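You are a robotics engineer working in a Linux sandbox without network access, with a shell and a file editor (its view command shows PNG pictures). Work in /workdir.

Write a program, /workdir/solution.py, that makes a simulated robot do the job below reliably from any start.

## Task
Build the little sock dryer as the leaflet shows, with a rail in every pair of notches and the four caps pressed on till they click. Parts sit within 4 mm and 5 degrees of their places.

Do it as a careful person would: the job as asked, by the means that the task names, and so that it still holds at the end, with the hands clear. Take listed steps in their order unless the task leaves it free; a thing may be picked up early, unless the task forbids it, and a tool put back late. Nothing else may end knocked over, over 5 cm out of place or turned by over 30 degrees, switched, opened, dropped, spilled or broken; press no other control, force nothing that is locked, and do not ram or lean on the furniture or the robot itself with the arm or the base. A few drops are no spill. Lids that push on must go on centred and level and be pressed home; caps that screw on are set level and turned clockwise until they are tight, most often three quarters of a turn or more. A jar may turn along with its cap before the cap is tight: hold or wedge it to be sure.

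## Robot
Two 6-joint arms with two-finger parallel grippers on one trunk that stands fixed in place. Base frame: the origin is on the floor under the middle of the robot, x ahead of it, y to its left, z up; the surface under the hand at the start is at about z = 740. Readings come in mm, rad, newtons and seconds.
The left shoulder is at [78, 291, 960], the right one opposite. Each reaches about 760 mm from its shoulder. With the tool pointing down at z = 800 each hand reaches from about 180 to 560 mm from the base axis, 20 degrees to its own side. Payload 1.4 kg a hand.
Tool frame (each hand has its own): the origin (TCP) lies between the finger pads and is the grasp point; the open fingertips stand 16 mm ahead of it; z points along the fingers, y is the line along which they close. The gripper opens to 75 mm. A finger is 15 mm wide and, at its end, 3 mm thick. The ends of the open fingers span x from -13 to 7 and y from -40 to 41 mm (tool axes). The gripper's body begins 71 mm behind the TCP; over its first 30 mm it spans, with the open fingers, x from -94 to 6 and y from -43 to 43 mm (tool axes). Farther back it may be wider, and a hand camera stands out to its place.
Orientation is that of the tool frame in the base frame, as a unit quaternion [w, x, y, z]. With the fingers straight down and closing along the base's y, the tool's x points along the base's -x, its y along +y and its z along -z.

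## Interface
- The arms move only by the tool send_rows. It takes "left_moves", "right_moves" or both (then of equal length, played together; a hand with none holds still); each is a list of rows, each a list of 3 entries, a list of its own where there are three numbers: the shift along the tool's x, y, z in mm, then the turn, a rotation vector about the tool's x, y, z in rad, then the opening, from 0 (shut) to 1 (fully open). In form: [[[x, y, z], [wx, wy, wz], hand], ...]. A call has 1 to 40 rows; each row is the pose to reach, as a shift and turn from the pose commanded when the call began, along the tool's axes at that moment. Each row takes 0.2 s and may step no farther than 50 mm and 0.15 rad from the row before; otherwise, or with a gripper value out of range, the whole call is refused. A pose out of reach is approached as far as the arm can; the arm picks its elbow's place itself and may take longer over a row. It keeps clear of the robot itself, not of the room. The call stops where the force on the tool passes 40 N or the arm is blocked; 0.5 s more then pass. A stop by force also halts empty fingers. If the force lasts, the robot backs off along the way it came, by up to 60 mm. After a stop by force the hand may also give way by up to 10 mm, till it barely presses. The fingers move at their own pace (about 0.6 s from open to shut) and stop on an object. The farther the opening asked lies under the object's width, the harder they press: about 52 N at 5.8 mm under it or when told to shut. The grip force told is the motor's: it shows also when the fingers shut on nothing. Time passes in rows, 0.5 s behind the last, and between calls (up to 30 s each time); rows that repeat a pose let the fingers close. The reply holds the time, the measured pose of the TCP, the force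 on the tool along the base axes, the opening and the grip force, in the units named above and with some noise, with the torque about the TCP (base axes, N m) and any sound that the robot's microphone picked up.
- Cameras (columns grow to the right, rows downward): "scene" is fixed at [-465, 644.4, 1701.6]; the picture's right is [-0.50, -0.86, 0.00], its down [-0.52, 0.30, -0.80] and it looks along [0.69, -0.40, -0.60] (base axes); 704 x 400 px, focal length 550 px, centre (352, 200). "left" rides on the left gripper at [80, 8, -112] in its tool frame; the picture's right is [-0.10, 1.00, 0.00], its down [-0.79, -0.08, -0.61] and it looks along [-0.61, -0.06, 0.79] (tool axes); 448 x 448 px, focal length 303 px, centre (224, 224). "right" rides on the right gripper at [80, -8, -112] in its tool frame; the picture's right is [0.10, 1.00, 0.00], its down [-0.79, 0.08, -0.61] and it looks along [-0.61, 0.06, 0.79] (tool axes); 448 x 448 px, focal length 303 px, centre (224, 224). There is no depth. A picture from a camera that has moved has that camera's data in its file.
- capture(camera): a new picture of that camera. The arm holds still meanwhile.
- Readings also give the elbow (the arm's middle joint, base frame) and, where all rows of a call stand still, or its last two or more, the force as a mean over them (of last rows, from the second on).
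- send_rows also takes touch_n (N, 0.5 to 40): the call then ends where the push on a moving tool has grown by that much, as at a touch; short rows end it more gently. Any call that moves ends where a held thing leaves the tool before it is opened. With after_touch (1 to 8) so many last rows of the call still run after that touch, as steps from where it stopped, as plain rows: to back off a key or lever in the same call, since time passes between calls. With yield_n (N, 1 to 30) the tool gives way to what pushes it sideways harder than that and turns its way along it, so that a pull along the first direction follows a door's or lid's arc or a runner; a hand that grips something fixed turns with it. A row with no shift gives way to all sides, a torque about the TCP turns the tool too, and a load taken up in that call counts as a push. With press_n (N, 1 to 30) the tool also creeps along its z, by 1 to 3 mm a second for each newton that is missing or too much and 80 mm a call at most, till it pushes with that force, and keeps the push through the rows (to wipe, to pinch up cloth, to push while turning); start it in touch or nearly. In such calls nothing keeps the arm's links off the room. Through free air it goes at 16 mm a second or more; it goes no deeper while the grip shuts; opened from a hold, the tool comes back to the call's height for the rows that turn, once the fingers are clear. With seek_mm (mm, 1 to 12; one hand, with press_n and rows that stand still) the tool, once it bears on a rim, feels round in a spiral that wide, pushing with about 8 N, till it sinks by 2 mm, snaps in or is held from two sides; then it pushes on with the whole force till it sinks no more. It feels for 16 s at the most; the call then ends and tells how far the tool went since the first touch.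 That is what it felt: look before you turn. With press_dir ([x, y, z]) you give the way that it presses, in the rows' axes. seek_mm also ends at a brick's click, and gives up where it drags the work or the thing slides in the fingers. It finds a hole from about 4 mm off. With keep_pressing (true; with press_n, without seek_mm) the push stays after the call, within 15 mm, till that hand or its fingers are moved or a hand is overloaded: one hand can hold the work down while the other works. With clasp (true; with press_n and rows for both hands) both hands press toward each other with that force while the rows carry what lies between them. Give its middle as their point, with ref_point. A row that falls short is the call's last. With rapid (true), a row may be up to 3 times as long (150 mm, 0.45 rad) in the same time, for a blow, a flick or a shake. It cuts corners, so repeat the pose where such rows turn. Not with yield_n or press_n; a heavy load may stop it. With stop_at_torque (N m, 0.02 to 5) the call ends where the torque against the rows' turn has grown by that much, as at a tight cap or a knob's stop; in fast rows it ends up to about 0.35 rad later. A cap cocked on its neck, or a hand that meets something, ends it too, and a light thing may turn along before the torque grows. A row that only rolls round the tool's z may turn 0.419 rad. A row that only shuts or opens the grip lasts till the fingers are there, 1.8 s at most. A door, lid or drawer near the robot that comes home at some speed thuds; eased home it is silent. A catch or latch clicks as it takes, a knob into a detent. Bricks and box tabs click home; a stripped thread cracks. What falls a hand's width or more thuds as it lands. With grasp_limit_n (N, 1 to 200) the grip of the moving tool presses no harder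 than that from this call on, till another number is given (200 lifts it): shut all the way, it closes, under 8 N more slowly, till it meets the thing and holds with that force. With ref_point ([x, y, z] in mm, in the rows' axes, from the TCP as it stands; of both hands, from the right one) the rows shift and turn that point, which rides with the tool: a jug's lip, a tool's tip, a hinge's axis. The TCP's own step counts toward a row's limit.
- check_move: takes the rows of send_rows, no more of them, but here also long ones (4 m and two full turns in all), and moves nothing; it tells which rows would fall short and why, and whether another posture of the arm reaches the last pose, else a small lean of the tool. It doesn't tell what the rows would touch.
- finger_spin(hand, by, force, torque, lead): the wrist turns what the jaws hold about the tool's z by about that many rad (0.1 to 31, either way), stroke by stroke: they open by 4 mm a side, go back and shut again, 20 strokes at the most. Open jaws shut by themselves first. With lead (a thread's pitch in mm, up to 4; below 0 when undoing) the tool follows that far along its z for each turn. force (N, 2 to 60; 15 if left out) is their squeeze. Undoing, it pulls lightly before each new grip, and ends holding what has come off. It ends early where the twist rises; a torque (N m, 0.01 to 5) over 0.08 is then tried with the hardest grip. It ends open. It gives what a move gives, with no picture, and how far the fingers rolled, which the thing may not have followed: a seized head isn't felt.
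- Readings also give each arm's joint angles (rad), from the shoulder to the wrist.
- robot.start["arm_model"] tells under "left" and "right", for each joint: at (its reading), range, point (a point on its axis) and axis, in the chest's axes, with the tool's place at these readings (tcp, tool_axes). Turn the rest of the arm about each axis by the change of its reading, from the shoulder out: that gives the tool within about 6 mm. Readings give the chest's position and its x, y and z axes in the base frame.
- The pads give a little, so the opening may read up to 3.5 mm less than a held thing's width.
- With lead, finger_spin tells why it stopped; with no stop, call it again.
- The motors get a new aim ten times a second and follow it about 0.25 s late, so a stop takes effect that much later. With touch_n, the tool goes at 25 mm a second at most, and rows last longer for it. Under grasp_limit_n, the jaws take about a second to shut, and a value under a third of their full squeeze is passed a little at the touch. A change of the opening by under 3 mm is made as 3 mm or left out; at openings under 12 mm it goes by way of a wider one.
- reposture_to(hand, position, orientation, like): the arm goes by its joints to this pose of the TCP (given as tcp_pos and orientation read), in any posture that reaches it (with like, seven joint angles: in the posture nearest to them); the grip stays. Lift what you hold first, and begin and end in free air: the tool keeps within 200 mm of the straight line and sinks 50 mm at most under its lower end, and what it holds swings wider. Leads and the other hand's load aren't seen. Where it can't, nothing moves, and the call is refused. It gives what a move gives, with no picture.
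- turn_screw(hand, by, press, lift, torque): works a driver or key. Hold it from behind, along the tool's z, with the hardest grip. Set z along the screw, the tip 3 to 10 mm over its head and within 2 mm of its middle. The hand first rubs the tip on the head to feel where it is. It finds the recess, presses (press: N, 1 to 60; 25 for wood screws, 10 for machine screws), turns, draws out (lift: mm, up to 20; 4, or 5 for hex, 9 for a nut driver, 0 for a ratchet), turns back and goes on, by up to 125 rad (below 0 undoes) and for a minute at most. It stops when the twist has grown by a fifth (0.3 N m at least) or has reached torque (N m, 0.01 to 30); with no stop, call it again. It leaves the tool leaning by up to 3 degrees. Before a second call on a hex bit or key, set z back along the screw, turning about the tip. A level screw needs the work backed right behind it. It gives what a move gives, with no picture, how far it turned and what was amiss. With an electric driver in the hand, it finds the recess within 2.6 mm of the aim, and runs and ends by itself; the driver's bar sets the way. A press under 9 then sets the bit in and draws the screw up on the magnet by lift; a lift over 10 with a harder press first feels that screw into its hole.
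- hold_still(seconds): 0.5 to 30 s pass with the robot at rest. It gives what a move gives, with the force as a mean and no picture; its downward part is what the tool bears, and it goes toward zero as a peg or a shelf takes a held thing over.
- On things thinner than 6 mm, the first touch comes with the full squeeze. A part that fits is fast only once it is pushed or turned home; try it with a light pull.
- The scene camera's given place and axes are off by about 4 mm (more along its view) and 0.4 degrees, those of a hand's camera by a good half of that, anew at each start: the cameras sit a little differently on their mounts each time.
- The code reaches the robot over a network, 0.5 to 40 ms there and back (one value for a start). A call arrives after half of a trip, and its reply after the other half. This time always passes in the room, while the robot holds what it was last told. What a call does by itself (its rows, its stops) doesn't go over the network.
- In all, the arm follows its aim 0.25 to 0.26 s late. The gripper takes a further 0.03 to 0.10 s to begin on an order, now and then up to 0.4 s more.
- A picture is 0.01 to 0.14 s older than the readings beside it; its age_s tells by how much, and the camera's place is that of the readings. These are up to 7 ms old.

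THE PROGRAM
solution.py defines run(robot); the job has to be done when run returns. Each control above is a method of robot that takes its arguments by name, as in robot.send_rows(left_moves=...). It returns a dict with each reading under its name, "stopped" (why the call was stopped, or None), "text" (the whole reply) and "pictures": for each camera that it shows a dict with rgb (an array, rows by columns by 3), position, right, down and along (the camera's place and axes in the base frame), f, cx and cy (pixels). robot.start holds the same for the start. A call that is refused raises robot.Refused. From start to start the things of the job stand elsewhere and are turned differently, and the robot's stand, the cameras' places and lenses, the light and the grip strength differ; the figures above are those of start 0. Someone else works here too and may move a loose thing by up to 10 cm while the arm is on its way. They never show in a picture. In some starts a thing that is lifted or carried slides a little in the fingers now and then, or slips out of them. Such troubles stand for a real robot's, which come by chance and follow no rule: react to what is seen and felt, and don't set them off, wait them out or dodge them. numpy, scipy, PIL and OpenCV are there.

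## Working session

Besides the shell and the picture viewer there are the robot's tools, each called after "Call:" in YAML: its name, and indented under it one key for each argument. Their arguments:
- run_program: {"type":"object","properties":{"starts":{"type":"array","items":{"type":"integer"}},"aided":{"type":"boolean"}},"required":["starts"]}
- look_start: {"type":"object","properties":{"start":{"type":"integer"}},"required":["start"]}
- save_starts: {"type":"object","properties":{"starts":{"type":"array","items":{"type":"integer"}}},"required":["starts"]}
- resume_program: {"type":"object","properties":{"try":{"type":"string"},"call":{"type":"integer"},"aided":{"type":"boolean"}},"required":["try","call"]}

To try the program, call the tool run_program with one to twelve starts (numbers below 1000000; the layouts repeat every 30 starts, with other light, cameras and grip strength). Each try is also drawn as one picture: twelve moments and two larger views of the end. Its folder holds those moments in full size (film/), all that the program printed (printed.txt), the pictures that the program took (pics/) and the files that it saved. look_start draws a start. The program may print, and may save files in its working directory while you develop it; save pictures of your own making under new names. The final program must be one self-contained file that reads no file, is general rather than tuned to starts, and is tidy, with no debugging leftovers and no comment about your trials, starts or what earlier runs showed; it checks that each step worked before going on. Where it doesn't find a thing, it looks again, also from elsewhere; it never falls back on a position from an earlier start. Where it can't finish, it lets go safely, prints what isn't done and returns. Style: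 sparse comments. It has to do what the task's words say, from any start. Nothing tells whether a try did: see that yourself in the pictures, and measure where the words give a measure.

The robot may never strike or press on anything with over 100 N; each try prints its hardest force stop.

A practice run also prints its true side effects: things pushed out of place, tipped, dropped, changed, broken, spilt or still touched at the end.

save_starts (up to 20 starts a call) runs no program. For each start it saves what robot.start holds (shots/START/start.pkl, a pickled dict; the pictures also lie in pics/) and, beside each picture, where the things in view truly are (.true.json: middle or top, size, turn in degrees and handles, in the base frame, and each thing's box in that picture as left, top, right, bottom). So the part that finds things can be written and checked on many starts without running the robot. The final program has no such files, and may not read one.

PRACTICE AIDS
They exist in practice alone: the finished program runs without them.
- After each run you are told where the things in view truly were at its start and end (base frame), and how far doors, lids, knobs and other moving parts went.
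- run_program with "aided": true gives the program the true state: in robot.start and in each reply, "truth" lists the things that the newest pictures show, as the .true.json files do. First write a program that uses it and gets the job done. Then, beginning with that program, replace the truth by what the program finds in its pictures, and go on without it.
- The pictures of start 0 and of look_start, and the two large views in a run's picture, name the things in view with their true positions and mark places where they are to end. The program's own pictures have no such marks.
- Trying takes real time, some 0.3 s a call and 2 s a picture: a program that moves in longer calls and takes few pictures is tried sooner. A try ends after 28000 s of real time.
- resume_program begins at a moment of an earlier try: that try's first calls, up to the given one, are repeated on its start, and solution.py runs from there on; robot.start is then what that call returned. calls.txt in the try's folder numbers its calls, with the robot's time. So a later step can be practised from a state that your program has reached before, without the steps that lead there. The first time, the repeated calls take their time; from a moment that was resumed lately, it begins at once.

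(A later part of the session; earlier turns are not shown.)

```bash
cd /workdir; cat src/k_build.py src/j_search.py
```

```text
# ---------------------------------------------------------------- the job

# how far a seated part may lie off its seat: about a point, shifts and turns (degrees)
PLAY = {"upright": ((0, 0, 15), 0.25, (0.35, 0.35, 0.1)), "wide": ((0, 0, 0), (0.8, 0.8, 0.2), (0.6, 0.15, 0.5)),
        "narrow": ((0, 0, 0), (1.3, 1.3, 0.2), (0.6, 0.15, 0.8)), "rail": ((0, 0, 0), (1.8, 0.7, 0.4), (0.1, 0.1, 0.3)),
        "cap": ((0, 0, 0), 1.2, (1, 1, 0.1))}
NAMES = {"wide": "wide arm", "narrow": "narrow arm"}


class Builder:
    MOST_SETBACKS = 30

    def __init__(self, robot):
        self.world = World(robot)
        self.hands, self.planner = Hands(self.world), Planner(self.world)
        self.finder, self.steps = Finder(self.hands), leaflet(self.world.base)
        self.move, self.setbacks = None, 0

    def build(self):
        self.wake()
        self.finder.survey()
        self.set_up_base()
        self.assemble()

    def assemble(self):
        while step := next((step for step in self.steps if not all(seat.part for seat in step)), None):
            dbg_check(self, step[0].kind)
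            self.fill(self.next_seat(step))
            if step[0].kind == "rail" and all(seat.part for seat in step):
                self.audit()

    def wake(self):
        for arm in self.world.arms.values():
            self.world.calibrate_mount(arm, View(self.world.robot.start["pictures"][arm.hand]))
            arm.follow(np.linspace(arm.q, arm.q - (0, 0.25, 0, 0, 0, 0), 5)[1:])
            self.hands.park(arm)

    def set_up_base(self):
        for _ in range(3):
            try:
                move = self.planner.building_site()
                if move is None:
                    return
                self.hands.slide(move)
            except Trouble as trouble:
                dbg("TROUBLE", trouble)
            self.finder.find_again(self.world.base)

    def next_seat(self, step):
        """The empty seat that lies farthest from the hand that will likely fill it."""
        source = self.world.tray if step[0].kind == "rail" else self.world.board
        root = min(ROOT.values(), key=lambda r: norm(r - source.middle))
        return max((seat for seat in step if seat.part is None), key=lambda seat: norm(seat.pose()[:3, 3] - root))

    def supply(self, kind):
        """The parts of a kind that are free and have been seen well."""
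        free = [p for p in self.world.of_kind(kind) if p.seat is None]
        for attempt in range(4):
            for part in free:
                if part.known and not part.sure:
                    self.finder.inspect(part)
            known = [p for p in free if p.known]
            if len(known) == len(free) or (known and attempt):
                return known
            self.finder.search(kind)
        raise Trouble(f"no {kind} is to be found")

    def fill(self, seat):
        for _ in range(12):
            try:
                self.free_hands()
                parts = self.supply(seat.kind)
                astray = [p for p in parts if norm(p.middle - apply(seat.pose(), p.shape.middle)) < seat.gates[0] + 15]
                self.move = self.planner.plan(astray or parts, seat)
                if self.move is None:
                    raise Trouble(f"no way was found to bring the {seat.kind} to its place")
                dbg_move(self.world, self.move)
                self.carry_out(self.move)
                if seat.part:
                    return
            except Trouble as trouble:
                self.take_note(trouble)
                if self.move:
                    self.move.shun()
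        raise Trouble(f"the {seat.kind} could not be put in its place")

    def take_note(self, trouble):
        dbg("TROUBLE", trouble)
        self.setbacks += 1
        if self.setbacks > self.MOST_SETBACKS:
            raise trouble
        if isinstance(trouble, Moved):
            with suppress(Trouble):
                self.finder.find_again(trouble.holder)

    def carry_out(self, move):
        hands, arm, part, seat = self.hands, self.world.arms[move.hand], move.part, move.seat
        height, entered = lift_of(part), seat.holders and seat.entered(part)
        hands.take(move)
        if not entered:
            hands.lift(arm, height)
        if not seat.holders:
            return hands.put_down(move)
        for attempt in range(3):
            try:
                if attempt or not entered:
                    hands.bring(move)
                hands.insert(move)
                break
            except Trouble as trouble:
                if arm.load is None:
                    break
                if attempt == 2 or arm.dropped:
                    raise
                self.take_note(trouble)
                hands.jostled(move, 4)
                hands.park(arm.partner)
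        self.check(part, seat, arm)

    def check(self, part, seat, arm):
        """Books a part as seated if it is heard or seen to be; else finds out how it lies."""
        left_at = part.pose
        if not part.clicked:
            if not self.hands.examine(part, seat, arm):
                part.put(None, left_at, loose_spread(part.shape))
                self.finder.inspect(part, [seat.pose(height) for height in np.arange(0, seat.gates[0] + 12, 12)])
            if not (part.known and seat.holds(part)):
                raise Trouble(f"the {part.kind} is not home")
        self.book(part, seat)

    def book(self, part, seat):
        base = self.world.base
        seat.part, part.seat = part, seat
        part.put(base, inv(base.pose) @ seat.pose(), spread_about(*PLAY[part.kind]))

    def audit(self):
        """Looks at the rails from several sides; a notch that has lost its rail counts as empty again."""
        rails = [p for p in self.world.of_kind("rail") if p.seat]
        for rail in rails:
            rail.credit = 0
            rail.loosen(spread_about((0, 0, 0), (0.5, 0.5, 3), (0.1, 1.2, 0.2)))
        views = self.finder.close_views(np.mean([rail.middle for rail in rails], 0), 120, 4)
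        dbg("NOTE audit", [rail.credit for rail in rails], np.array([rail.seat.top(rail) for rail in rails]))
        for rail in rails if views else []:
            seat = rail.seat
            if rail.credit > 0 and seat.holds(rail):
                self.book(rail, seat)
                continue
            seat.part = rail.seat = None
            try:
                self.check(rail, seat, views[-1].arm)
            except Trouble as trouble:
                self.take_note(trouble)

    def free_hands(self):
        """Puts down, or looks for, the part of a move that failed."""
        for arm in self.world.arms.values():
            part = arm.load
            if arm.dropped:
                dbg("DROPPED")
                last, arm.load = part.pose, None
                lying = shift(*part.middle[:2], TABLE) @ rot(2, heading(last)) @ RESTS[part.kind][0]
                part.put(None, lying, loose_spread(part.shape))
                self.finder.inspect(part, [last, self.move.origin])
            elif part is not None:
                move = self.planner.way_out(self.move)
                if move is None:
                    raise Trouble(f"there is no room to put the {part.kind} down")
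                self.hands.put_down(move)

    def finish(self):
        """Lets go, draws the hands back and tells what is not done."""
        for _ in range(2):
            with suppress(Trouble):
                self.free_hands()
            for arm in self.world.arms.values():
                with suppress(Trouble):
                    self.hands.park(arm)
        missing = [seat.kind for step in self.steps for seat in step if seat.part is None]
        for kind in dict.fromkeys(missing):
            print(f"Not in place: {missing.count(kind)} x {NAMES.get(kind, kind)}")
        if not missing:
            print("The sock dryer is built.")


def run(robot):
    builder = Builder(robot)
    try:
        builder.build()
    except Trouble as trouble:
        print("Stopped early:", trouble)
    finally:
        builder.finish()
# ---------------------------------------------------------------- looking for things

def overviews(hand):
    """High postures from which a hand's camera sees its side of the table."""
    far, near = (-0.22, -0.02, -0.08), (-0.3, 0.25, -0.08)
    return [np.array([yaw * SIDE[hand], *pitches, 0, 0]) for yaw, pitches in ((0.2, far), (0.1, near), (-0.55, near), (-0.5, far))]


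class Finder:
    def __init__(self, hands):
        self.hands, self.world = hands, hands.world

    def clues(self, views):
        scene = self.world.scene(self.world.of_kind("board", "tray"))
        return [Clues(view, scene) for view in views]

    def tour(self, stray):
        views = []
        for arm in self.hands.free_arms():
            for posture in overviews(arm.hand):
                posture = posture + stray * RNG.uniform(-1, 1, 6) * (0.3, 0, 0, 0, 0.1, 0.5)
                if self.hands.space(arm, gap=75.0).clearance(posture)[0] > 20:
                    with suppress(Trouble):
                        self.hands.travel(arm, posture, opening=75.0)
                        views.append(self.world.picture(arm))
            with suppress(Trouble):
                self.hands.park(arm)
        return views

    def survey(self):
        """Learns the arms' faults from the base, then finds the holders, their stock and what lies loose."""
        world = self.world
        for attempt in range(3):
            views = self.tour(attempt > 0)
            if (world.base.known or self.anchor(views)) and all(p.known or self.add_holder(p, views) for p in (world.tray, world.board)):
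                break
        else:
            raise Trouble("the base, the board or the tray was not found")
        world.site = world.board.pose
        for view in views:
            world.review(view, [world.base])
        for part in [p for p in world.parts if p.known and p.parent is not None and p.kind != "upright"]:
            _, share, length = fit(part.shape, part.pose, spread_about(part.shape.middle, 1, 0.3), views, world.scene([part]), 100)
            dbg("stock", part.kind, share, length)
            part.known = part.sure = share > 0.4
        around = apply(world.base.pose, np.c_[np.linspace(-80, 80, 20), np.resize([-45, 45], 20), np.zeros(20)])
        world.front_edge = table_edge([Clues(v, world.scene()) for v in views], around, (world.board.middle[1], world.tray.middle[1]))
        self.recognise(views, ["wide", "narrow", "upright", "rail"], self.allowed())
        self.recognise(views, ["cap"], self.allowed())

    def anchor(self, views):
        world, base = self.world, self.world.base
        found = [(*hunt(PROBES["base"][0], [clues], self.allowed(), 3000), clues.view) for clues in self.clues(views)]
        dbg("anchor", np.array([f[1] for f in found]) * 100)
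        found = sorted([f for f in found if f[1] > 0.4], key=lambda f: -f[1])
        if not found:
            return False
        base.put(None, found[0][0], spread_about((0, 0, 0), (30, 30, 0.1), (0.02, 0.02, 5)))
        base.known = self.confirm(base, [view for _, _, view in found])
        return base.known

    def confirm(self, part, views):
        """Corrects the estimate with earlier views; True if any of them shows a part where it is thought to be."""
        return any([self.world.review(view) and part.found for view in views])

    def add_holder(self, holder, views):
        world = self.world
        for view in views:
            with view.arm.as_at(view):
                world.aim(view)
        pose, score = hunt(PROBES[holder.kind][0], self.clues(views), self.allowed(), 8000)
        flat = spread_about(holder.shape.middle, (4, 4, 0.1), (0.02, 0.02, 1))
        dbg("holder", holder.kind, score, pose[:3, 3], heading(pose) / DEG)
        if score < 0.7:
            return False
        holder.put(None, pose, flat)
        for kind, local in STOCK[holder.kind]:
            play = {"upright": (0.3, 0.4), "rail": ((2, 0.5, 0.5), 0.1)}.get(kind, ((1, 1, 0.3), (0.1, 0.1, 0.5)))
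            part = next(p for p in world.of_kind(kind) if not p.known)
            part.put(holder, local, spread_about((0, 0, 15), *play))
            part.sure = True
        return True

    def allowed(self, centre=None, radius=None):
        site = self.world.site

        def test(points):
            good = (points[:, 0] > 165) & (centre is None or norm(points[:, :2] - centre[:2]) < radius)
            for pose, half, _, _ in [] if site is None else moved(site, SURROUNDINGS):
                good &= (np.abs(apply(inv(pose), points)) > half)[:, :2].any(1)
            return good
        return test

    def recognise(self, views, kinds, allowed, hints=(), least=0.3):
        """Explains what is unknown in the views by the parts that are missing; hints are (part, pose, how vague)."""
        world, clues = self.world, self.clues(views)
        while missing := {p.kind: p for p in world.of_kind(*kinds) + [hint[0] for hint in hints] if not p.known}:
            guesses = [hint for hint in hints if not hint[0].known]
            for kind, part in missing.items():
                hunts = [hunt(probes, clues, allowed) for probes in PROBES[kind]]
                guesses += [(part, pose, 0.4) for pose, score in hunts if score > max(0.3, 0.6 * max(s for _, s in hunts))]
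            fits = [(*fit(p.shape, pose, loose_spread(p.shape, scale), views, world.scene()), p) for p, pose, scale in guesses]
            dbg_fits(fits)
            fits = [(pose, share - 0.03 * max(TABLE - 2 - apply(pose, p.shape.corners)[:, 2].min(), 0), length, p)
                    for pose, share, length, p in fits]
            fits = [f for f in fits if f[1] > least and f[2] > 50]
            if not fits:
                break
            pose, _, _, part = max(fits, key=lambda f: f[1] ** 2 * f[2])
            part.put(None, pose, loose_spread(part.shape))
            part.sure = False
            for clue in clues:
                clue.cover([(pose, part.shape)])

    def close_views(self, target, size, count, along=(0, 0, 0)):
        """Pictures of a place from near by and from different sides, by preference along an axis."""
        hands, views, taken = self.hands, [], [np.array([0, 0, -1.0])]
        scene = self.world.scene(self.world.of_kind("board", "tray"))
        for arm in sorted(hands.free_arms(), key=lambda arm: norm(ROOT[arm.hand] - target)):
            postures = hands.viewpoints(arm, target, 130 + size, 220 + 1.3 * size, count=12000)[:40]
            cameras = fk(arm.hand, postures) @ arm.mount
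            rays = unit(cameras[:, :3, 3] - target)
            hidden = [Lens(c, arm.f, arm.centre).hidden(apply(inv(c), target[None]), scene)[0] for c in cameras]
            merit = 2 * np.abs(rays @ along) - np.abs(rays[:, 2] - 0.75) - hidden
            for _ in range(min(4, len(postures))):
                if len(views) == count:
                    return views
                apart = np.minimum(np.arccos(np.clip(rays @ np.transpose(taken), -1, 1)).min(1), 0.9)
                k = np.argmax(merit + apart - Space.stride(arm.posture, postures) / 5000)
                taken.append(rays[k])
                with suppress(Trouble):
                    hands.travel(arm, postures[k], opening=75.0)
                    views.append(self.world.observe(arm))
        return views

    def inspect(self, part, poses=()):
        """Looks closely at how a loose part lies, which may be at other poses too; it is unknown afterwards if it is not there."""
        world, middle = self.world, part.middle
        hints = [(part, part.pose, 0.5), (part, part.pose, 2)] + [(part, pose, 1.2) for pose in poses]
        part.known, part.blocking = False, True
        views = self.close_views(middle, part.shape.size, 3)
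        part.blocking = False
        for radius in (25 + 0.3 * part.shape.size, 150):
            if views and not part.known:
                self.recognise(views, [], self.allowed(middle, radius), hints, 0.5)
        if part.known and part.kind == "cap":
            self.check_cap(part, views)
        if part.known:
            self.confirm(part, views)
            part.sure = True

    def check_cap(self, cap, views):
        """Tells which way a cap's mouth points, with more pictures of its ends if need be."""
        cap.known, cap.blocking = False, True
        pose, share, lead = turn_cap(cap.pose, views, self.world.scene())
        dbg("cap", share, lead, pose[2, 2])
        if share < 0.75 or lead < 0.1:
            views += self.close_views(cap.middle, cap.shape.size, 2, pose[:3, 2])
            pose, share, lead = turn_cap(pose, views, self.world.scene())
            dbg("cap again", share, lead, pose[2, 2])
        cap.put(None, pose, loose_spread(cap.shape, 0.5))
        cap.known, cap.blocking = share > 0.72, False

    def search(self, kind):
        """Looks over the whole table for the missing parts of a kind."""
        views = [self.world.review(view) for view in self.tour(True)]
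        self.recognise(views, [kind], self.allowed())

    def find_again(self, holder):
        """Finds the base, the board or the tray, with what it holds, after it has been moved."""
        world, former = self.world, holder.pose
        others = [p for p in world.parts if holder in (p, p.parent) or p.kind in ("board", "tray")]
        for attempt in range(3):
            views = self.tour(True) if attempt else self.close_views(holder.middle, 250, 2)
            guesses = [(former, 30, 6)]
            pose, score = hunt(PROBES[holder.kind][0], [Clues(v, world.scene(others)) for v in views], self.allowed(holder.middle, 200))
            if score > 0.3:
                guesses.append((pose @ rot(2, PI * (pose[:3, 0] @ former[:3, 0] < 0)), 5, 1.5))
            fits = [fit(holder.shape, guess, spread_about(holder.shape.middle, (s, s, 0.1), (0.02, 0.02, turn)), views, world.scene([holder]), 1500)
                    for guess, s, turn in guesses]
            dbg("find again", holder.kind, score, [f[1:] for f in fits])
            pose = max(fits, key=lambda f: f[2])[0]
            holder.put(None, shift(*pose[:2, 3], TABLE) @ rot(2, heading(pose)), spread_about(holder.shape.middle, (4, 4, 0.1), (0.02, 0.02, 1.5)))
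            if self.confirm(holder, views):
                return
            holder.put(None, former, spread_about(holder.shape.middle, (4, 4, 0.1), (0.02, 0.02, 1.5)))
        raise Trouble(f"the {holder.kind} is not to be found")
```

```bash
cd /workdir; cat src/e_arm.py
```

```text
# ---------------------------------------------------------------- the arms: errors and motion

class Trouble(Exception):
    """A step did not go as planned; the caller may look again and retry."""


class Stopped(Trouble):
    """The robot ended a move early."""


class Moved(Trouble):
    """The base, the board or the tray is not where it was."""

    def __init__(self, holder):
        super().__init__(f"the {holder.kind} was moved")
        self.holder = holder


class Estimate:
    """One Gaussian over the arms' errors and the parts' poses."""

    def __init__(self):
        self.mean, self.cov = np.zeros(0), np.zeros((0, 0))

    def add(self, mean, sigma):
        slot = slice(len(self.mean), len(self.mean) + len(mean))
        self.mean = np.r_[self.mean, mean]
        self.cov = np.pad(self.cov, (0, len(mean)))
        self.cov[slot, slot] = np.diag(np.square(sigma))
        return slot

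    def drop_last(self, count):
        self.mean, self.cov = self.mean[:-count], self.cov[:-count, :-count]

    def fade(self, slot, keep, noise):
        self.mean[slot] *= keep
        self.cov[slot] *= keep
        self.cov[:, slot] *= keep
        self.cov[slot, slot] += noise

    def gain(self, slopes, info):
        """Kalman gain, to be applied to an information vector."""
        across = self.cov @ slopes.T
        return across @ np.linalg.inv(np.eye(len(info)) + info @ slopes @ across)

    def absorb(self, slopes, info, pull=None):
        gain = self.gain(slopes, info)
        if pull is not None:
            self.mean += gain @ pull
        self.cov -= gain @ info @ slopes @ self.cov
        self.cov = (self.cov + self.cov.T) / 2


STIFFNESS = np.array([80, 80, 80, 10, 10, 10]) * 1e3  # N mm / rad
FRICTION_LAG = np.array([6, 19, 16, 15, 14, 11]) * 1e-3
STEP_NOISE = np.array([1.3, 3, 3, 2.8, 2.2, 2.5]) * 1e-3
MASSES = ((1, (0, 0, 132), 1.4), (2, (125, 0, 50), 1.0), (3, (35, 0, -50), 0.46), (4, (0, 0, -25), 0.4), (5, (0, 0, -80), 0.7))
JOINT_TWISTS = 6 * np.arange(6) + 9 + np.array(AXES)
SUBSETS = (np.arange(1, 64)[:, None] >> np.arange(6)) % 2 == 1


def gravity_torque(f):
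    torque = np.zeros(6)
    for k, centre, mass in MASSES:
        moments = np.cross(apply(f[k], centre) - f[:k + 1, :3, 3], [0, 0, -9.81e-3 * mass])
        torque[:k + 1] += (moments * f[np.arange(k + 1), :3, AXES[:k + 1]]).sum(1)
    return torque


def pose_error(have, want):
    """Shift and turn, in world axes, that take one pose to another."""
    return np.r_[want[:3, 3] - have[:3, 3], have[:3, :3] @ untwist(inv(have) @ want)[3:]]


def damped_solve(slopes, error):
    scale = np.array([1, 1, 1, 150, 150, 150.0])
    a = slopes * scale[:, None]
    return np.linalg.solve(a.T @ a + 25 * np.eye(6), a.T @ (error * scale))


def lever_weights(tool, points, vertical, turn):
    """Maps a pose error at the TCP to the errors (mm) that matter: those of some points, and the turn."""
    rows = [np.diag([1, 1, vertical]) @ np.c_[np.eye(3), np.cross(p - tool[:3, 3], np.eye(3))] for p in points]
    return np.vstack([np.vstack(rows) / np.sqrt(len(rows)), np.c_[np.zeros((3, 3)), turn * np.eye(3)]])


class Arm:
    """Drives one arm by its joints and tells where its tool truly is."""

    def __init__(self, robot, hand, estimate):
        self.robot, self.hand, self.estimate = robot, hand, estimate
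        links = np.tile([0.9] * 3 + [0.003] * 3, 7)
        links[:3] = 3
        links[JOINT_TWISTS] = 0.01, 0.012, 0.015, 0.02, 0.025, 0.06
        # link faults, backlash, sag under gravity, what is left over in this posture, the camera's mount
        mean = np.r_[np.zeros(42), np.array([-2.4, -1, -0.3, -0.8, -1.1, -0.6, 0, 0.7, 1, 6, 0, 0]) * 1e-3, np.zeros(12)]
        sigma = np.r_[links, np.array([0.8] * 6 + [0, 0.4, 0.8, 2, 2, 0] + [1.8] * 6) * 1e-3, [2.2] * 3, [0.004] * 3]
        self.slot = estimate.add(mean, sigma)
        self.leftover, self.mount_fault = (slice(self.slot.start + k, self.slot.start + k + 6) for k in (54, 60))
        self.slack, self.lag = np.zeros(6), np.tile(FRICTION_LAG, (2, 1))
        self.opening, self.load, self.load_width = 75.0, None, 0.0
        self.partner, self.synced = None, False
        self.q = self.command = self.joints(robot.start)
        self.note(robot.start)
        view = View(robot.start["pictures"][hand])
        self.mount, self.f, self.centre = inv(fk(hand, self.q)) @ view.pose, view.f, view.centre

    def joints(self, reply):
        """Motor angles, sharpened with the finer reading of the tool's pose."""
        r, s = reply[self.hand + "_joint angles"], SIDE[self.hand]
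        q = np.array([-s * r[0], r[1], r[3] - PI / 2, r[4] - PI / 2, s * (r[5] - PI / 2), s * r[6]])
        tool = shift_by(reply[self.hand + "_tcp_pos"])
        tool[:3, :3] = Rotation.from_quat(np.roll(reply[self.hand + "_orientation"], -1)).as_matrix()
        scale = np.array([0.01] * 3 + [1] * 3)
        a = jacobian(self.hand, q) * scale[:, None]
        return q + np.linalg.solve(a.T @ a + np.eye(6), a.T @ (pose_error(fk(self.hand, q), tool) * scale))

    def note(self, reply):
        q = self.joints(reply)
        step, lead = q - self.q, self.command - q
        slack = np.clip(self.slack + np.where(np.abs(step) > 8e-4, step, 0) / 0.0025, -1, 1)
        slack = np.where((np.abs(lead) > 0.5 * FRICTION_LAG) & (np.abs(step) > 0.01), np.sign(lead), slack)
        keep = np.exp(-max(norm(step) - 0.002, 0) / 0.35)
        noise = 0.0018 ** 2 * (1 - keep ** 2) + (np.array([5, 2, 2, 2, 2, 2]) * 1e-4 * (slack - self.slack)) ** 2
        self.estimate.fade(self.leftover, keep, np.diag(noise + 1e-8))
        self.q, self.slack, self.readings = q, slack, list(reply[self.hand + "_joint angles"])
        self.gap, self.force = reply[self.hand + "_finger_gap"], np.array(reply[self.hand + "_contact_force"])

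    def locate(self, q=None):
        """True pose of the tool, and its slopes against the estimate."""
        q = self.q if q is None else q
        x = self.estimate.mean[self.slot]
        features = np.array([self.slack, gravity_torque(frames(self.hand, q)), np.ones(6)])
        faults = x[:42].copy()
        faults[JOINT_TWISTS] += (x[42:60].reshape(3, 6) * features).sum(0)
        faults = twist(faults.reshape(7, 6))
        chain = [shift(*ROOT[self.hand]) @ faults[0]]
        for j in range(6):
            chain.append(chain[-1] @ LINKS[j] @ rot(AXES[j], q[j]) @ faults[j + 1])
        tool = chain[-1] @ FLANGE
        links = np.hstack([adjoint(m) for m in inv(tool) @ np.array(chain)])
        slopes = np.zeros((6, len(self.estimate.mean)))
        slopes[:, self.slot] = np.hstack([links] + [links[:, JOINT_TWISTS] * f for f in features] + [np.zeros((6, 6))])
        return tool, slopes

    @property
    def pose(self):
        return self.locate()[0]

    def locate_camera(self, q=None):
        tool, slopes = self.locate(q)
        mount = self.mount @ twist(self.estimate.mean[self.mount_fault])
        slopes = adjoint(inv(mount)) @ slopes
        slopes[:, self.mount_fault] = np.eye(6)
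        return tool @ mount, slopes

    @contextmanager
    def as_at(self, view):
        """Lets the estimate think that the arm still stands as it did for an earlier view."""
        def switch(state):
            self.q, self.slack, self.gap = state
            self.estimate.fade(self.leftover, 0, 0.002 ** 2 * np.eye(6))
        now = self.q, self.slack, self.gap
        switch(view.state)
        yield
        switch(now)

    def bias(self, q):
        """What a faultless arm would have to add to the motor angles q to stand as this one does."""
        return damped_solve(jacobian(self.hand, q), pose_error(fk(self.hand, q), self.locate(q)[0]))

    @property
    def posture(self):
        return self.q + self.bias(self.q)

    @property
    def blocks(self):
        return arm_blocks(self.hand, self.posture, self.gap)

    def motors(self, postures):
        postures = np.array(postures)
        ends = [self.bias(q - self.bias(q)) for q in postures[[0, -1]]]
        return postures - np.linspace(ends[0], ends[1], len(postures))

    @property
    def dropped(self):
        return self.load is not None and self.gap < 0.5 * self.load_width

    def check_loads(self):
        for arm in (self, self.partner):
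            if arm.dropped:
                raise Trouble(f"the {arm.load.kind} slipped out of the fingers")

    def lose_command(self):
        self.command, self.synced = self.q, False

    def call(self, control, **arguments):
        try:
            reply = getattr(self.robot, control)(**arguments)
        except self.robot.Refused as refusal:
            self.lose_command()
            raise Trouble(f"the {self.hand} arm was refused a move ({refusal})")
        self.note(reply)
        self.partner.gap = reply[self.partner.hand + "_finger_gap"]
        if reply["stopped"]:  # a stop resets the aim of both arms
            self.partner.note(reply)
            self.partner.lose_command()
        if self.load and self.load.kind == "cap" and any(sound in str(reply.get("heard")) for sound in ("snap", "click")):
            self.load.clicked = True
        dbg_reply(reply)
        return reply

    def sync(self):
        """Makes the pose that the robot commands known again."""
        tool, self.command = fk(self.hand, self.q), self.q
        orientation = np.roll(Rotation.from_matrix(tool[:3, :3]).as_quat(), 1)
        self.call("reposture_to", hand=self.hand, position=tool[:3, 3].tolist(), orientation=orientation.tolist(), like=self.readings)
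        self.synced = True

    def send(self, commands):
        """Plays motor commands as rows."""
        self.check_loads()
        if not self.synced:
            self.sync()
        rows = [self.command]
        for command in np.clip(commands, LOWEST, HIGHEST):
            step = untwist(inv(fk(self.hand, rows[-1])) @ fk(self.hand, command))
            rows += list(np.linspace(rows[-1], command, int(max(norm(step[:3]) / 46, norm(step[3:]) / 0.14)) + 2)[1:])
        for k in range(1, len(rows), 40):
            chunk = np.array(rows[k:k + 40])
            moves = [[m[:3].tolist(), m[3:].tolist(), self.opening / 75]
                     for m in untwist(inv(fk(self.hand, self.command)) @ fk(self.hand, chunk))]
            self.command = chunk[-1]
            reply = self.call("send_rows", **{self.hand + "_moves": moves})
            stopped = reply["stopped"] or next((key for key in reply if key.startswith(self.hand + " hand out of reach")), None)
            if stopped:
                self.lose_command()
            self.check_loads()
            if stopped:
                raise Stopped(f"the {self.hand} arm was stopped ({stopped})")

    def lead(self, way):
        return (self.lag[0] - self.lag[1]) / 2 + way * (self.lag[0] + self.lag[1]) / 2

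    def follow(self, goals, push=None, hold=1):
        """Takes the motors through the goals, leading each by its friction; push adds to the last command."""
        commands, last, way, run = [], self.q, np.zeros(6), np.zeros(6)
        for goal in goals:
            step = np.where(np.abs(goal - last) > 0.0015, goal - last, 0)
            run = np.where(step * way < 0, 0, run) + np.abs(step)
            way, last = np.where(step == 0, way, np.sign(step)), last + step
            commands.append(last + self.lead(way))
        if push is not None:
            commands += list(np.linspace(commands[-1], commands[-1] + push, int(np.abs(push).max() / 0.1) + 2)[1:])
        self.send(commands + commands[-1:] * hold)
        if push is None and np.abs(self.command - self.q).max() > 0.08:
            dbg("NOTE far from command", (self.command - self.q) * 1000)
            self.lose_command()
        elif push is None:
            for side, sign in enumerate((1, -1)):
                seen = np.clip(sign * (self.command - self.q), 0.2 * FRICTION_LAG, 2 * FRICTION_LAG)
                self.lag[side] += 0.6 * (seen - self.lag[side]) * (way == sign)

    def glide(self, tool, pace=8.0, push=None):
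        """Moves the tool along a straight line."""
        start = self.pose
        step = untwist(inv(start) @ tool)
        count = int(max(norm(step[:3]) / pace, norm(step[3:]) / 0.05)) + 1
        line = ik(self.hand, between(start, tool, count))
        if not reachable(line).all():
            raise Trouble(f"the {self.hand} arm cannot reach along its way")
        motors = self.motors(line)
        self.follow((motors + np.linspace(self.q - motors[0], 0, count + 1))[1:], push)

    def give(self, point, force):
        """How far beyond the motors the command has to lie for a force at a point."""
        return force @ jacobian(self.hand, self.posture, point)[:3] / STIFFNESS

    def nudge(self, tool, weights):
        """One small correction by those joints that promise the least error in spite of their stick and slip."""
        a, b = weights @ jacobian(self.hand, self.posture), weights @ pose_error(self.pose, tool)
        some = a * SUBSETS[:, None, :]
        steps = np.linalg.solve(np.swapaxes(some, 1, 2) @ some + 100 * np.eye(6), (b @ some)[..., None])[..., 0]
        scatter = np.where(SUBSETS, STEP_NOISE + np.maximum(0.003 - np.abs(steps), 0), 0)
        cost = norm(steps @ a.T - b) ** 2 + scatter ** 2 @ norm(a.T) ** 2
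        self.follow([self.q + steps[cost.argmin()]])

    def settle(self, tool, weights, within, tries=6):
        """Corrects until the weighted error is small; returns what is left."""
        for attempt in range(tries + 1):
            error = norm(weights @ pose_error(self.pose, tool))
            if error < within * (1 + 0.08 * attempt) or attempt == tries:
                return error
            self.nudge(tool, weights)

    def set_opening(self, opening):
        if abs(opening - self.opening) > 1:
            self.opening = opening
            self.send([self.command] * 2)
```

```bash
cd /workdir; cat src/f_world.py src/h_find.py
```

```text
# ---------------------------------------------------------------- where the parts are

GOOD_MATCH = 0.5


def spread_about(point, shifts, turns):
    """Covariance of a part's twist for independent shifts of, and turns about, one of its points."""
    about = adjoint(shift_by(point))
    return about @ np.diag(np.r_[np.broadcast_to(shifts, 3), np.broadcast_to(turns, 3) * DEG] ** 2.0) @ about.T


def loose_spread(shape, scale=1.0):
    return spread_about(shape.middle, 4 * scale, np.array([8, 1, 1] if shape.size > 50 else [12, 12, 0.1]).clip(2.5) * scale)


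class Part:
    """A thing whose pose is kept relative to its parent: the table (None), an arm or another part."""

    def __init__(self, kind, estimate):
        self.kind, self.shape, self.estimate = kind, SHAPES[kind], estimate
        self.slot = estimate.add(np.zeros(6), np.zeros(6))
        self.parent, self.local, self.known = None, np.eye(4), False
        self.seat, self.match, self.seen, self.credit = None, None, 0.0, 0
        self.sure, self.blocking, self.clicked = False, False, False
        self.shunned = np.zeros(1)

    def locate(self):
        local = self.local @ twist(self.estimate.mean[self.slot])
        slopes = np.zeros((6, len(self.estimate.mean)))
        if self.parent is not None:
            pose, slopes = self.parent.locate()
            local, slopes = pose @ local, adjoint(inv(local)) @ slopes
        slopes[:, self.slot] += np.eye(6)
        return local, slopes

    @property
    def pose(self):
        local = self.local @ twist(self.estimate.mean[self.slot])
        return local if self.parent is None else self.parent.pose @ local

    @property
    def middle(self):
        return apply(self.pose, self.shape.middle)

    @property
    def missed(self):
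        """Whether the last picture should have shown it and did not."""
        return self.match is not None and self.match < 0.4 and self.seen > 45

    @property
    def found(self):
        return self.match is not None and self.match > GOOD_MATCH

    def fold(self):
        self.local = self.local @ twist(self.estimate.mean[self.slot])
        self.estimate.mean[self.slot] = 0

    def put(self, parent, local, cov):
        self.parent, self.local, self.known = parent, local, True
        self.estimate.fade(self.slot, 0, cov)

    def loosen(self, cov):
        self.estimate.cov[self.slot, self.slot] += cov

    def attach(self, parent):
        """Hands the part to another parent; its pose and the doubt about it stay."""
        local, slopes = self.locate()
        if parent is not None:
            pose, parent_slopes = parent.locate()
            local = inv(pose) @ local
            slopes = slopes - adjoint(inv(local)) @ parent_slopes
        self.parent, self.local = parent, local
        self.estimate.mean[self.slot] = 0
        cov = self.estimate.cov
        cov[self.slot] = slopes @ cov
        cov[:, self.slot] = cov @ slopes.T


def relative(locate_a, locate_b):
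    """Pose of b in a's frame, and the slopes of its twist."""
    (a, slopes_a), (b, slopes_b) = locate_a, locate_b
    pose = inv(a) @ b
    return pose, slopes_b - adjoint(inv(pose)) @ slopes_a


def stacked(evidence):
    """Joins (slopes, information, pull) of several parts."""
    slopes, infos, pulls = zip(*evidence)
    return np.vstack(slopes), block_diag(*infos), np.concatenate(pulls)


# kept clear, from where the board first stood: the low things beside the board and the tall ones behind the parts
SURROUNDINGS = [block(-140, 220, -500, -119, -20, 108), block(245, 700, 330, 1200, -20, 290)]


class World:
    def __init__(self, robot):
        self.robot, self.estimate = robot, Estimate()
        self.arms = {hand: Arm(robot, hand, self.estimate) for hand in HANDS}
        for hand, other in OTHER.items():
            self.arms[hand].partner = self.arms[other]
        counts = {"base": 1, "board": 1, "tray": 1, "upright": 4, "wide": 2, "narrow": 2, "rail": 8, "cap": 4}
        self.parts = [Part(kind, self.estimate) for kind, count in counts.items() for _ in range(count)]
        self.base, self.board, self.tray = self.parts[:3]
        self.front_edge, self.site = 300.0, None

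    def of_kind(self, *kinds):
        return [p for p in self.parts if p.kind in kinds]

    def scene(self, without=()):
        return [(p.pose, p.shape) for p in self.parts if p.known and p not in without]

    def blocks(self, without=(), table=True):
        out = [block(-2000, 2000, -2000, 2000, TABLE - 100, TABLE)] * table
        out += [block(330, 2000, -2000, 2000, TABLE, 1005)] if self.site is None else moved(self.site, SURROUNDINGS)
        for part in self.parts:
            if (part.known or part.blocking) and part not in without:
                out += moved(part.pose, part.shape.blocks)
        return out

    def bare_table(self):
        return None if self.site is None else ((self.front_edge, self.site[1, 3] - 130), self.site[:2, 3] + (300, 1000))

    def on_table(self, points, margin):
        return points[..., 0] > self.front_edge + margin

    def screens(self, arm, q=None):
        other = arm.partner
        links = other.blocks[:6]
        return [(arm.locate(q)[0], hand_shape(arm.gap)), (other.pose, hand_shape(other.gap)),
                (np.eye(4), block_shape(links[:4] + links[5:] + ROBOT_BLOCKS[:1]))]

    def picture(self, arm):
        view = View(self.robot.capture(camera=arm.hand)["pictures"][arm.hand])
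        nudge = damped_solve(jacobian(arm.hand, arm.q), pose_error(fk(arm.hand, arm.q), view.pose @ inv(arm.mount)))
        arm.q = arm.q + nudge
        view.arm, view.state = arm, (arm.q, arm.slack, arm.gap)
        return self.aim(view)

    def aim(self, view):
        view.pose, view.screens, view.bare_table = view.arm.locate_camera()[0], self.screens(view.arm), self.bare_table()
        return view

    def review(self, view, ignore=()):
        with view.arm.as_at(view):
            return self.observe(view.arm, view, ignore)

    def observe(self, arm, view=None, ignore=()):
        """Takes a picture and corrects the estimate with every known part that it shows."""
        view = self.aim(view) if view else self.picture(arm)
        for part in set(self.parts) - set(ignore):
            part.match, part.seen = None, 0.0
        parts = [p for p in self.parts if p.known and p not in ignore]
        start = self.estimate.mean.copy()
        for _ in range(3):
            evidence = self.converge(arm, view, parts, start)
            doubtful = [p for p in evidence if not p.found]
            parts = [p for p in evidence if p not in doubtful]
            if all(np.trace(slopes.T @ info @ slopes @ self.estimate.cov) < 1 for slopes, info, _ in map(evidence.get, doubtful)):
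                break
            self.estimate.mean = start.copy()
        self.estimate.mean = start
        if parts:
            self.estimate.absorb(*stacked(map(evidence.get, parts)))
        for part in self.parts:
            part.fold()
            part.credit += int(part.found) - int(part.missed)
        dbg_view(self, arm, self.aim(view))
        return self.aim(view)

    def calibrate_mount(self, arm, view):
        """Finds the open fingertips in a picture, and so where the camera sits on the hand."""
        tips = Part("fingertips", self.estimate)
        tips.put(arm, np.eye(4), spread_about((0, 0, 10), 0.2, 0.1))
        bare = copy.copy(view)
        bare.screens = []
        evidence = self.converge(arm, bare, [tips], start := self.estimate.mean.copy())
        self.estimate.mean = start
        if evidence and tips.match > 0.55:
            self.estimate.absorb(*evidence[tips])
        dbg("mount", arm.hand, tips.match, self.estimate.mean[arm.mount_fault][:3])
        self.estimate.drop_last(6)

    def in_view(self, arm, view, parts):
        view.pose = arm.locate_camera()[0]
        view.screens[:1] = [(arm.pose, shape) for _, shape in view.screens[:1]]
        outlines = view.outlines([(p.pose, p.shape) for p in parts], self.scene()) if parts else []
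        return {p: o for p, o in zip(parts, outlines) if o.length > 30}

    def converge(self, arm, view, parts, start):
        est = self.estimate
        outlines, hints, cov = self.in_view(arm, view, parts), [], est.cov
        for part in sorted(outlines, key=lambda p: -outlines[p].length * (1 + (p.shape.colour == BLUE).mean())):
            pose, slopes = relative(arm.locate_camera(), part.locate())
            spread = outlines[part].spread(pose, slopes @ cov @ slopes.T)
            if spread > 2.0:
                self.in_view(arm, view, [])
                found = align(part.shape, part.pose, slopes @ cov @ slopes.T, [view], self.scene([part]), int(np.clip(100 * spread, 400, 2500)))
                info = outlines[part].information(pose, 0.05)[0]
                hints.append((slopes, info, info @ (untwist(inv(part.pose) @ found) + slopes @ (est.mean - start))))
                slopes, info, pull = stacked(hints)
                gain = est.gain(slopes, info)
                est.mean, cov = start + gain @ pull, est.cov - gain @ info @ slopes @ est.cov
        evidence = {}
        for step, reach in enumerate((5, 4, 3, 2, 2)):
            if step == 3 or (step == 0 and hints):
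                outlines = self.in_view(arm, view, parts)
            camera, evidence = arm.locate_camera(), {}
            for part, outline in outlines.items():
                pose, slopes = relative(camera, part.locate())
                info, pull = outline.evidence(pose, reach)
                evidence[part] = slopes, info, pull + info @ slopes @ (est.mean - start)
                part.match, part.seen = outline.match, outline.length
            if evidence:
                slopes, info, pull = stacked(evidence.values())
                est.mean = start + est.gain(slopes, info) @ pull
        return evidence
# ---------------------------------------------------------------- finding things in pictures

STOCK = {"board": [("upright", shift(x, 0, BOARD_TOP)) for x in BOARD_UPRIGHTS]
         + [(kind, shift(0, y, BOARD_TOP)) for kind, rows in BOARD_ARMS.items() for y in rows],
         "tray": [("rail", shift(0, y, TRAY_RAIL_Z)) for y in TRAY_RAILS], "base": []}
HALO = {"base": 14, "board": 12, "tray": 12, "upright": 8, "rail": 7, "wide": 15, "narrow": 15, "cap": 9}


class Probes:
    """Pairs of points, in and beside a resting thing, that should differ in colour."""

    def __init__(self, kind, rest):
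        self.kind, self.rest = kind, rest
        around, pairs = rot(2, degrees(0, 315, 45))[:, :3, 0], []
        for name, pose in [(kind, rest)] + [piece for piece in STOCK.get(kind, []) if piece[0] != "upright"]:
            shape = SHAPES[name]
            depths = [(shape.balls[:, :3] @ s.normals.T - s.offsets).max(1) for s in shape.solids]
            colours = np.array([s.colour for s in shape.solids])[np.argmin(depths, 0)]
            inside = np.repeat(apply(pose, shape.balls[:, :3]), len(around), 0)
            outside = inside + ((shape.balls[:, 3, None, None] + HALO[name]) * around).reshape(-1, 3)
            apart = Space("left", moved(pose, shape.blocks)).distance(Cluster(6, [0, 0, 0, 0]), shift_by(outside), len(ROBOT_BLOCKS))
            pairs.append(np.c_[inside, outside, np.repeat(colours, len(around))][apart > HALO[name] - 2.5])
        pairs = np.vstack(pairs)
        pairs = np.vstack([RNG.permutation(pairs[pairs[:, 6] == colour])[:40] for colour in (BLUE, WHITE, WOOD)])
        self.inside, self.outside, self.colour = pairs[:, :3], pairs[:, 3:6], pairs[:, 6].astype(int)
        self.main = self.colour.min()
        self.centre = apply(rest, SHAPES[kind].middle)


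PROBES = {kind: [Probes(kind, rest) for rest in RESTS.get(kind, [np.eye(4)])] for kind in HALO}


class Clues:
    """The colours of a view, where it shows the table and none of the known things."""

    def __init__(self, view, scene):
        self.view = view
        v, u = np.mgrid[0.5:view.rgb.shape[0]:2, 0.5:view.rgb.shape[1]:2]
        points = view.ground(np.c_[u.ravel(), v.ravel()], TABLE)
        self.points = apply(inv(view.pose), points).reshape(u.shape + (3,))
        self.open = (self.points[..., 2] > 30) & (norm(points[:, :2] - (400, 100)) < 800).reshape(u.shape)
        self.cover(view.screens + scene)

    def cover(self, scene):
        view = self.view
        self.open[self.open] = ~Lens(view.pose, view.f, view.centre).hidden(self.points[self.open], scene)
        self.free = cv2.erode(cv2.resize(self.open.astype(np.float32), view.rgb.shape[1::-1]), np.ones((5, 5)), borderValue=0)

    def marks(self, colour):
        """Pixels that stand out in a colour."""
        layer, around = (cv2.GaussianBlur(self.view.layers[..., colour], (0, 0), sigma) for sigma in (0.8, 6))
        return np.argwhere((layer > 0.5) & (layer - around > 0.2) & (self.free > 0.5))[:, ::-1]

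    def likeness(self, probes, places, blur):
        places, pair = inv(self.view.pose) @ places, np.arange(len(probes.colour))
        a, b = (self.view.project(places, p) for p in (probes.inside, probes.outside))
        own, beside = (self.view.blurred(blur, uv)[:, pair, probes.colour] for uv in (a, b))
        return (sample(self.free, a) * (np.clip(own - beside, -0.3, 1) * sample(self.free, b) - 0.4 * np.clip(0.7 - own, 0, 1))).mean(1)


def hunt(probes, clues, allowed, count=5000):
    """The likeliest pose of a resting thing among the clues, and how well it stands out."""
    seeds = []
    for clue in clues:
        marks = clue.marks(probes.main)
        if len(marks):
            anchors = RNG.choice(probes.inside[probes.colour == probes.main], 4 * len(marks))
            points = clue.view.ground(np.tile(marks, (4, 1)), TABLE + anchors[:, 2])
            seeds.append(np.c_[points, anchors][allowed(points)])
    if not sum(map(len, seeds)):
        return None, 0.0
    seeds = RNG.choice(np.vstack(seeds), count)
    places = shift_by(seeds[:, :3]) @ rot(2, RNG.uniform(-PI, PI, count)) @ shift_by(-seeds[:, 3:])
    size, loose = max(SHAPES[probes.kind].size, 40), probes.kind not in STOCK
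    for spread, blur in ((14, 2.5), (9, 2.5), (6, 2.5), (4, 1.5), (2.5, 1.5), (1.5, 0.8), (0, 0.8)):
        scores = sum(clue.likeness(probes, places, blur) for clue in clues)
        tops = apply(places, probes.inside)[..., 2] - TABLE - probes.inside[:, 2]
        scores -= 0.02 * np.maximum(-tops.min(1), 0) + 0.002 * np.abs(tops).max(1) + ~allowed(apply(places, probes.centre))
        best = np.argsort(-scores)[:int(3 * spread) + 1]
        places, score = places[best], scores[best[0]]
        steps = RNG.normal(size=(1200, 6)) * spread * np.array([1, 1, 0.4 * loose, 0, 0.4 * loose / size, 1 / size])
        steps[:len(places)] = 0
        places = np.resize(places, (1200, 4, 4)) @ shift_by(probes.centre) @ twist(steps) @ shift_by(-probes.centre)
    return places[0] @ probes.rest, score


def hollowness(view, pose, scene):
    """How much the darkness of a cap's two ends, as far as they face a camera, speaks for its pose."""
    pose, score = inv(view.pose) @ pose, 0.0
    for z, outward in ((0, -1), (CAP_HEIGHT, 1)):
        points = apply(pose, np.vstack([ring(r, z, count=12) for r in (2, 4, 7.3)]))
        facing = -outward * pose[:3, 2] @ unit(points.mean(0))
        if facing > 0.2 and view.framed(points).all() and view.hidden(points, scene).mean() < 0.25:
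            blue = sample(view.rgb, view.pixels(points)[None])[0, :, 2]
            dark = 1 - blue[:24].mean() / (np.median(blue[24:]) + 1)
            score += min(2 * facing, 1) * (np.clip(dark - 0.2, -0.2, 0.25) if z == 0 else -np.clip(dark - 0.15, 0, 0.3))
    return score


def turn_cap(guess, views, scene):
    """A cap's outline hardly tells how it rests, so all ways are tried: pose, share matched, lead over other ways."""
    shape, tried = SHAPES["cap"], []
    middle = shift_by(apply(guess, shape.middle))
    ways = [(middle @ turn @ shift_by(-shape.middle), (1.5, 1.5, 0.1), 0) for turn in (np.eye(4), rot(1, PI))]
    ways += [(middle @ rot(2, yaw) @ LYING @ shift_by(-shape.middle), (18, 1.5, 0.1), 0) for yaw in degrees(0, 320, 40)]
    for pose, turns, doubt in ways + [(guess @ flip, (12, 12, 0.1), 0.2) for flip in (np.eye(4), RESTS["cap"][2])]:
        pose = fit(shape, pose, spread_about(shape.middle, 2.5, turns), views, scene, 300)[0]
        singly = [fit(shape, pose, spread_about(shape.middle, 0.8, 0.1), [view], scene, 60) for view in views]
        length = sum(f[2] for f in singly)
        share = length / (sum(f[2] / f[1] for f in singly if f[1]) + 1e-9)
        dark = sum(hollowness(view, f[0], scene) for view, f in zip(views, singly))
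        tried.append((share + length / 1500 + 0.6 * dark - doubt, pose, share))
    dbg("cap ways", np.array([t[0] for t in tried]) * 100)
    score, pose, share = max(tried, key=lambda t: t[0])
    return pose, share, score - max(s for s, other, _ in tried if other[:3, 2] @ pose[:3, 2] < 0.7)


def table_edge(clues, sample_at, across):
    """How near to the robot the table is seen to come."""
    xs = np.arange(150.0, 500, 5)
    points = np.stack(np.broadcast_arrays(xs[:, None], np.linspace(*across, 60), TABLE), -1)
    votes = np.zeros((2, len(xs)))
    for clue in clues:
        logs = np.log(cv2.GaussianBlur(clue.view.rgb.astype(np.float32), (0, 0), 1.5) + 8)
        image = np.dstack([logs - logs.mean(2, keepdims=True), clue.free])
        own, all_over = (sample(image, clue.view.pixels(apply(inv(clue.view.pose), p))) for p in (sample_at[None], points))
        own = own[own[..., 3] > 0.9]
        if len(own) > 8:
            seen = all_over[..., 3] > 0.9
            votes += (seen & (norm(all_over[..., :3] - np.median(own[:, :3], 0)) < 0.07)).sum(1), seen.sum(1)
    dbg("edge", np.round(votes[0] / (votes[1] + 1), 1)[::2])
    off = np.flatnonzero(votes[0] < 0.6 * votes[1] + 3)
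    return xs[off[off < np.argmax(votes[0])].max(initial=0)] + 8
```

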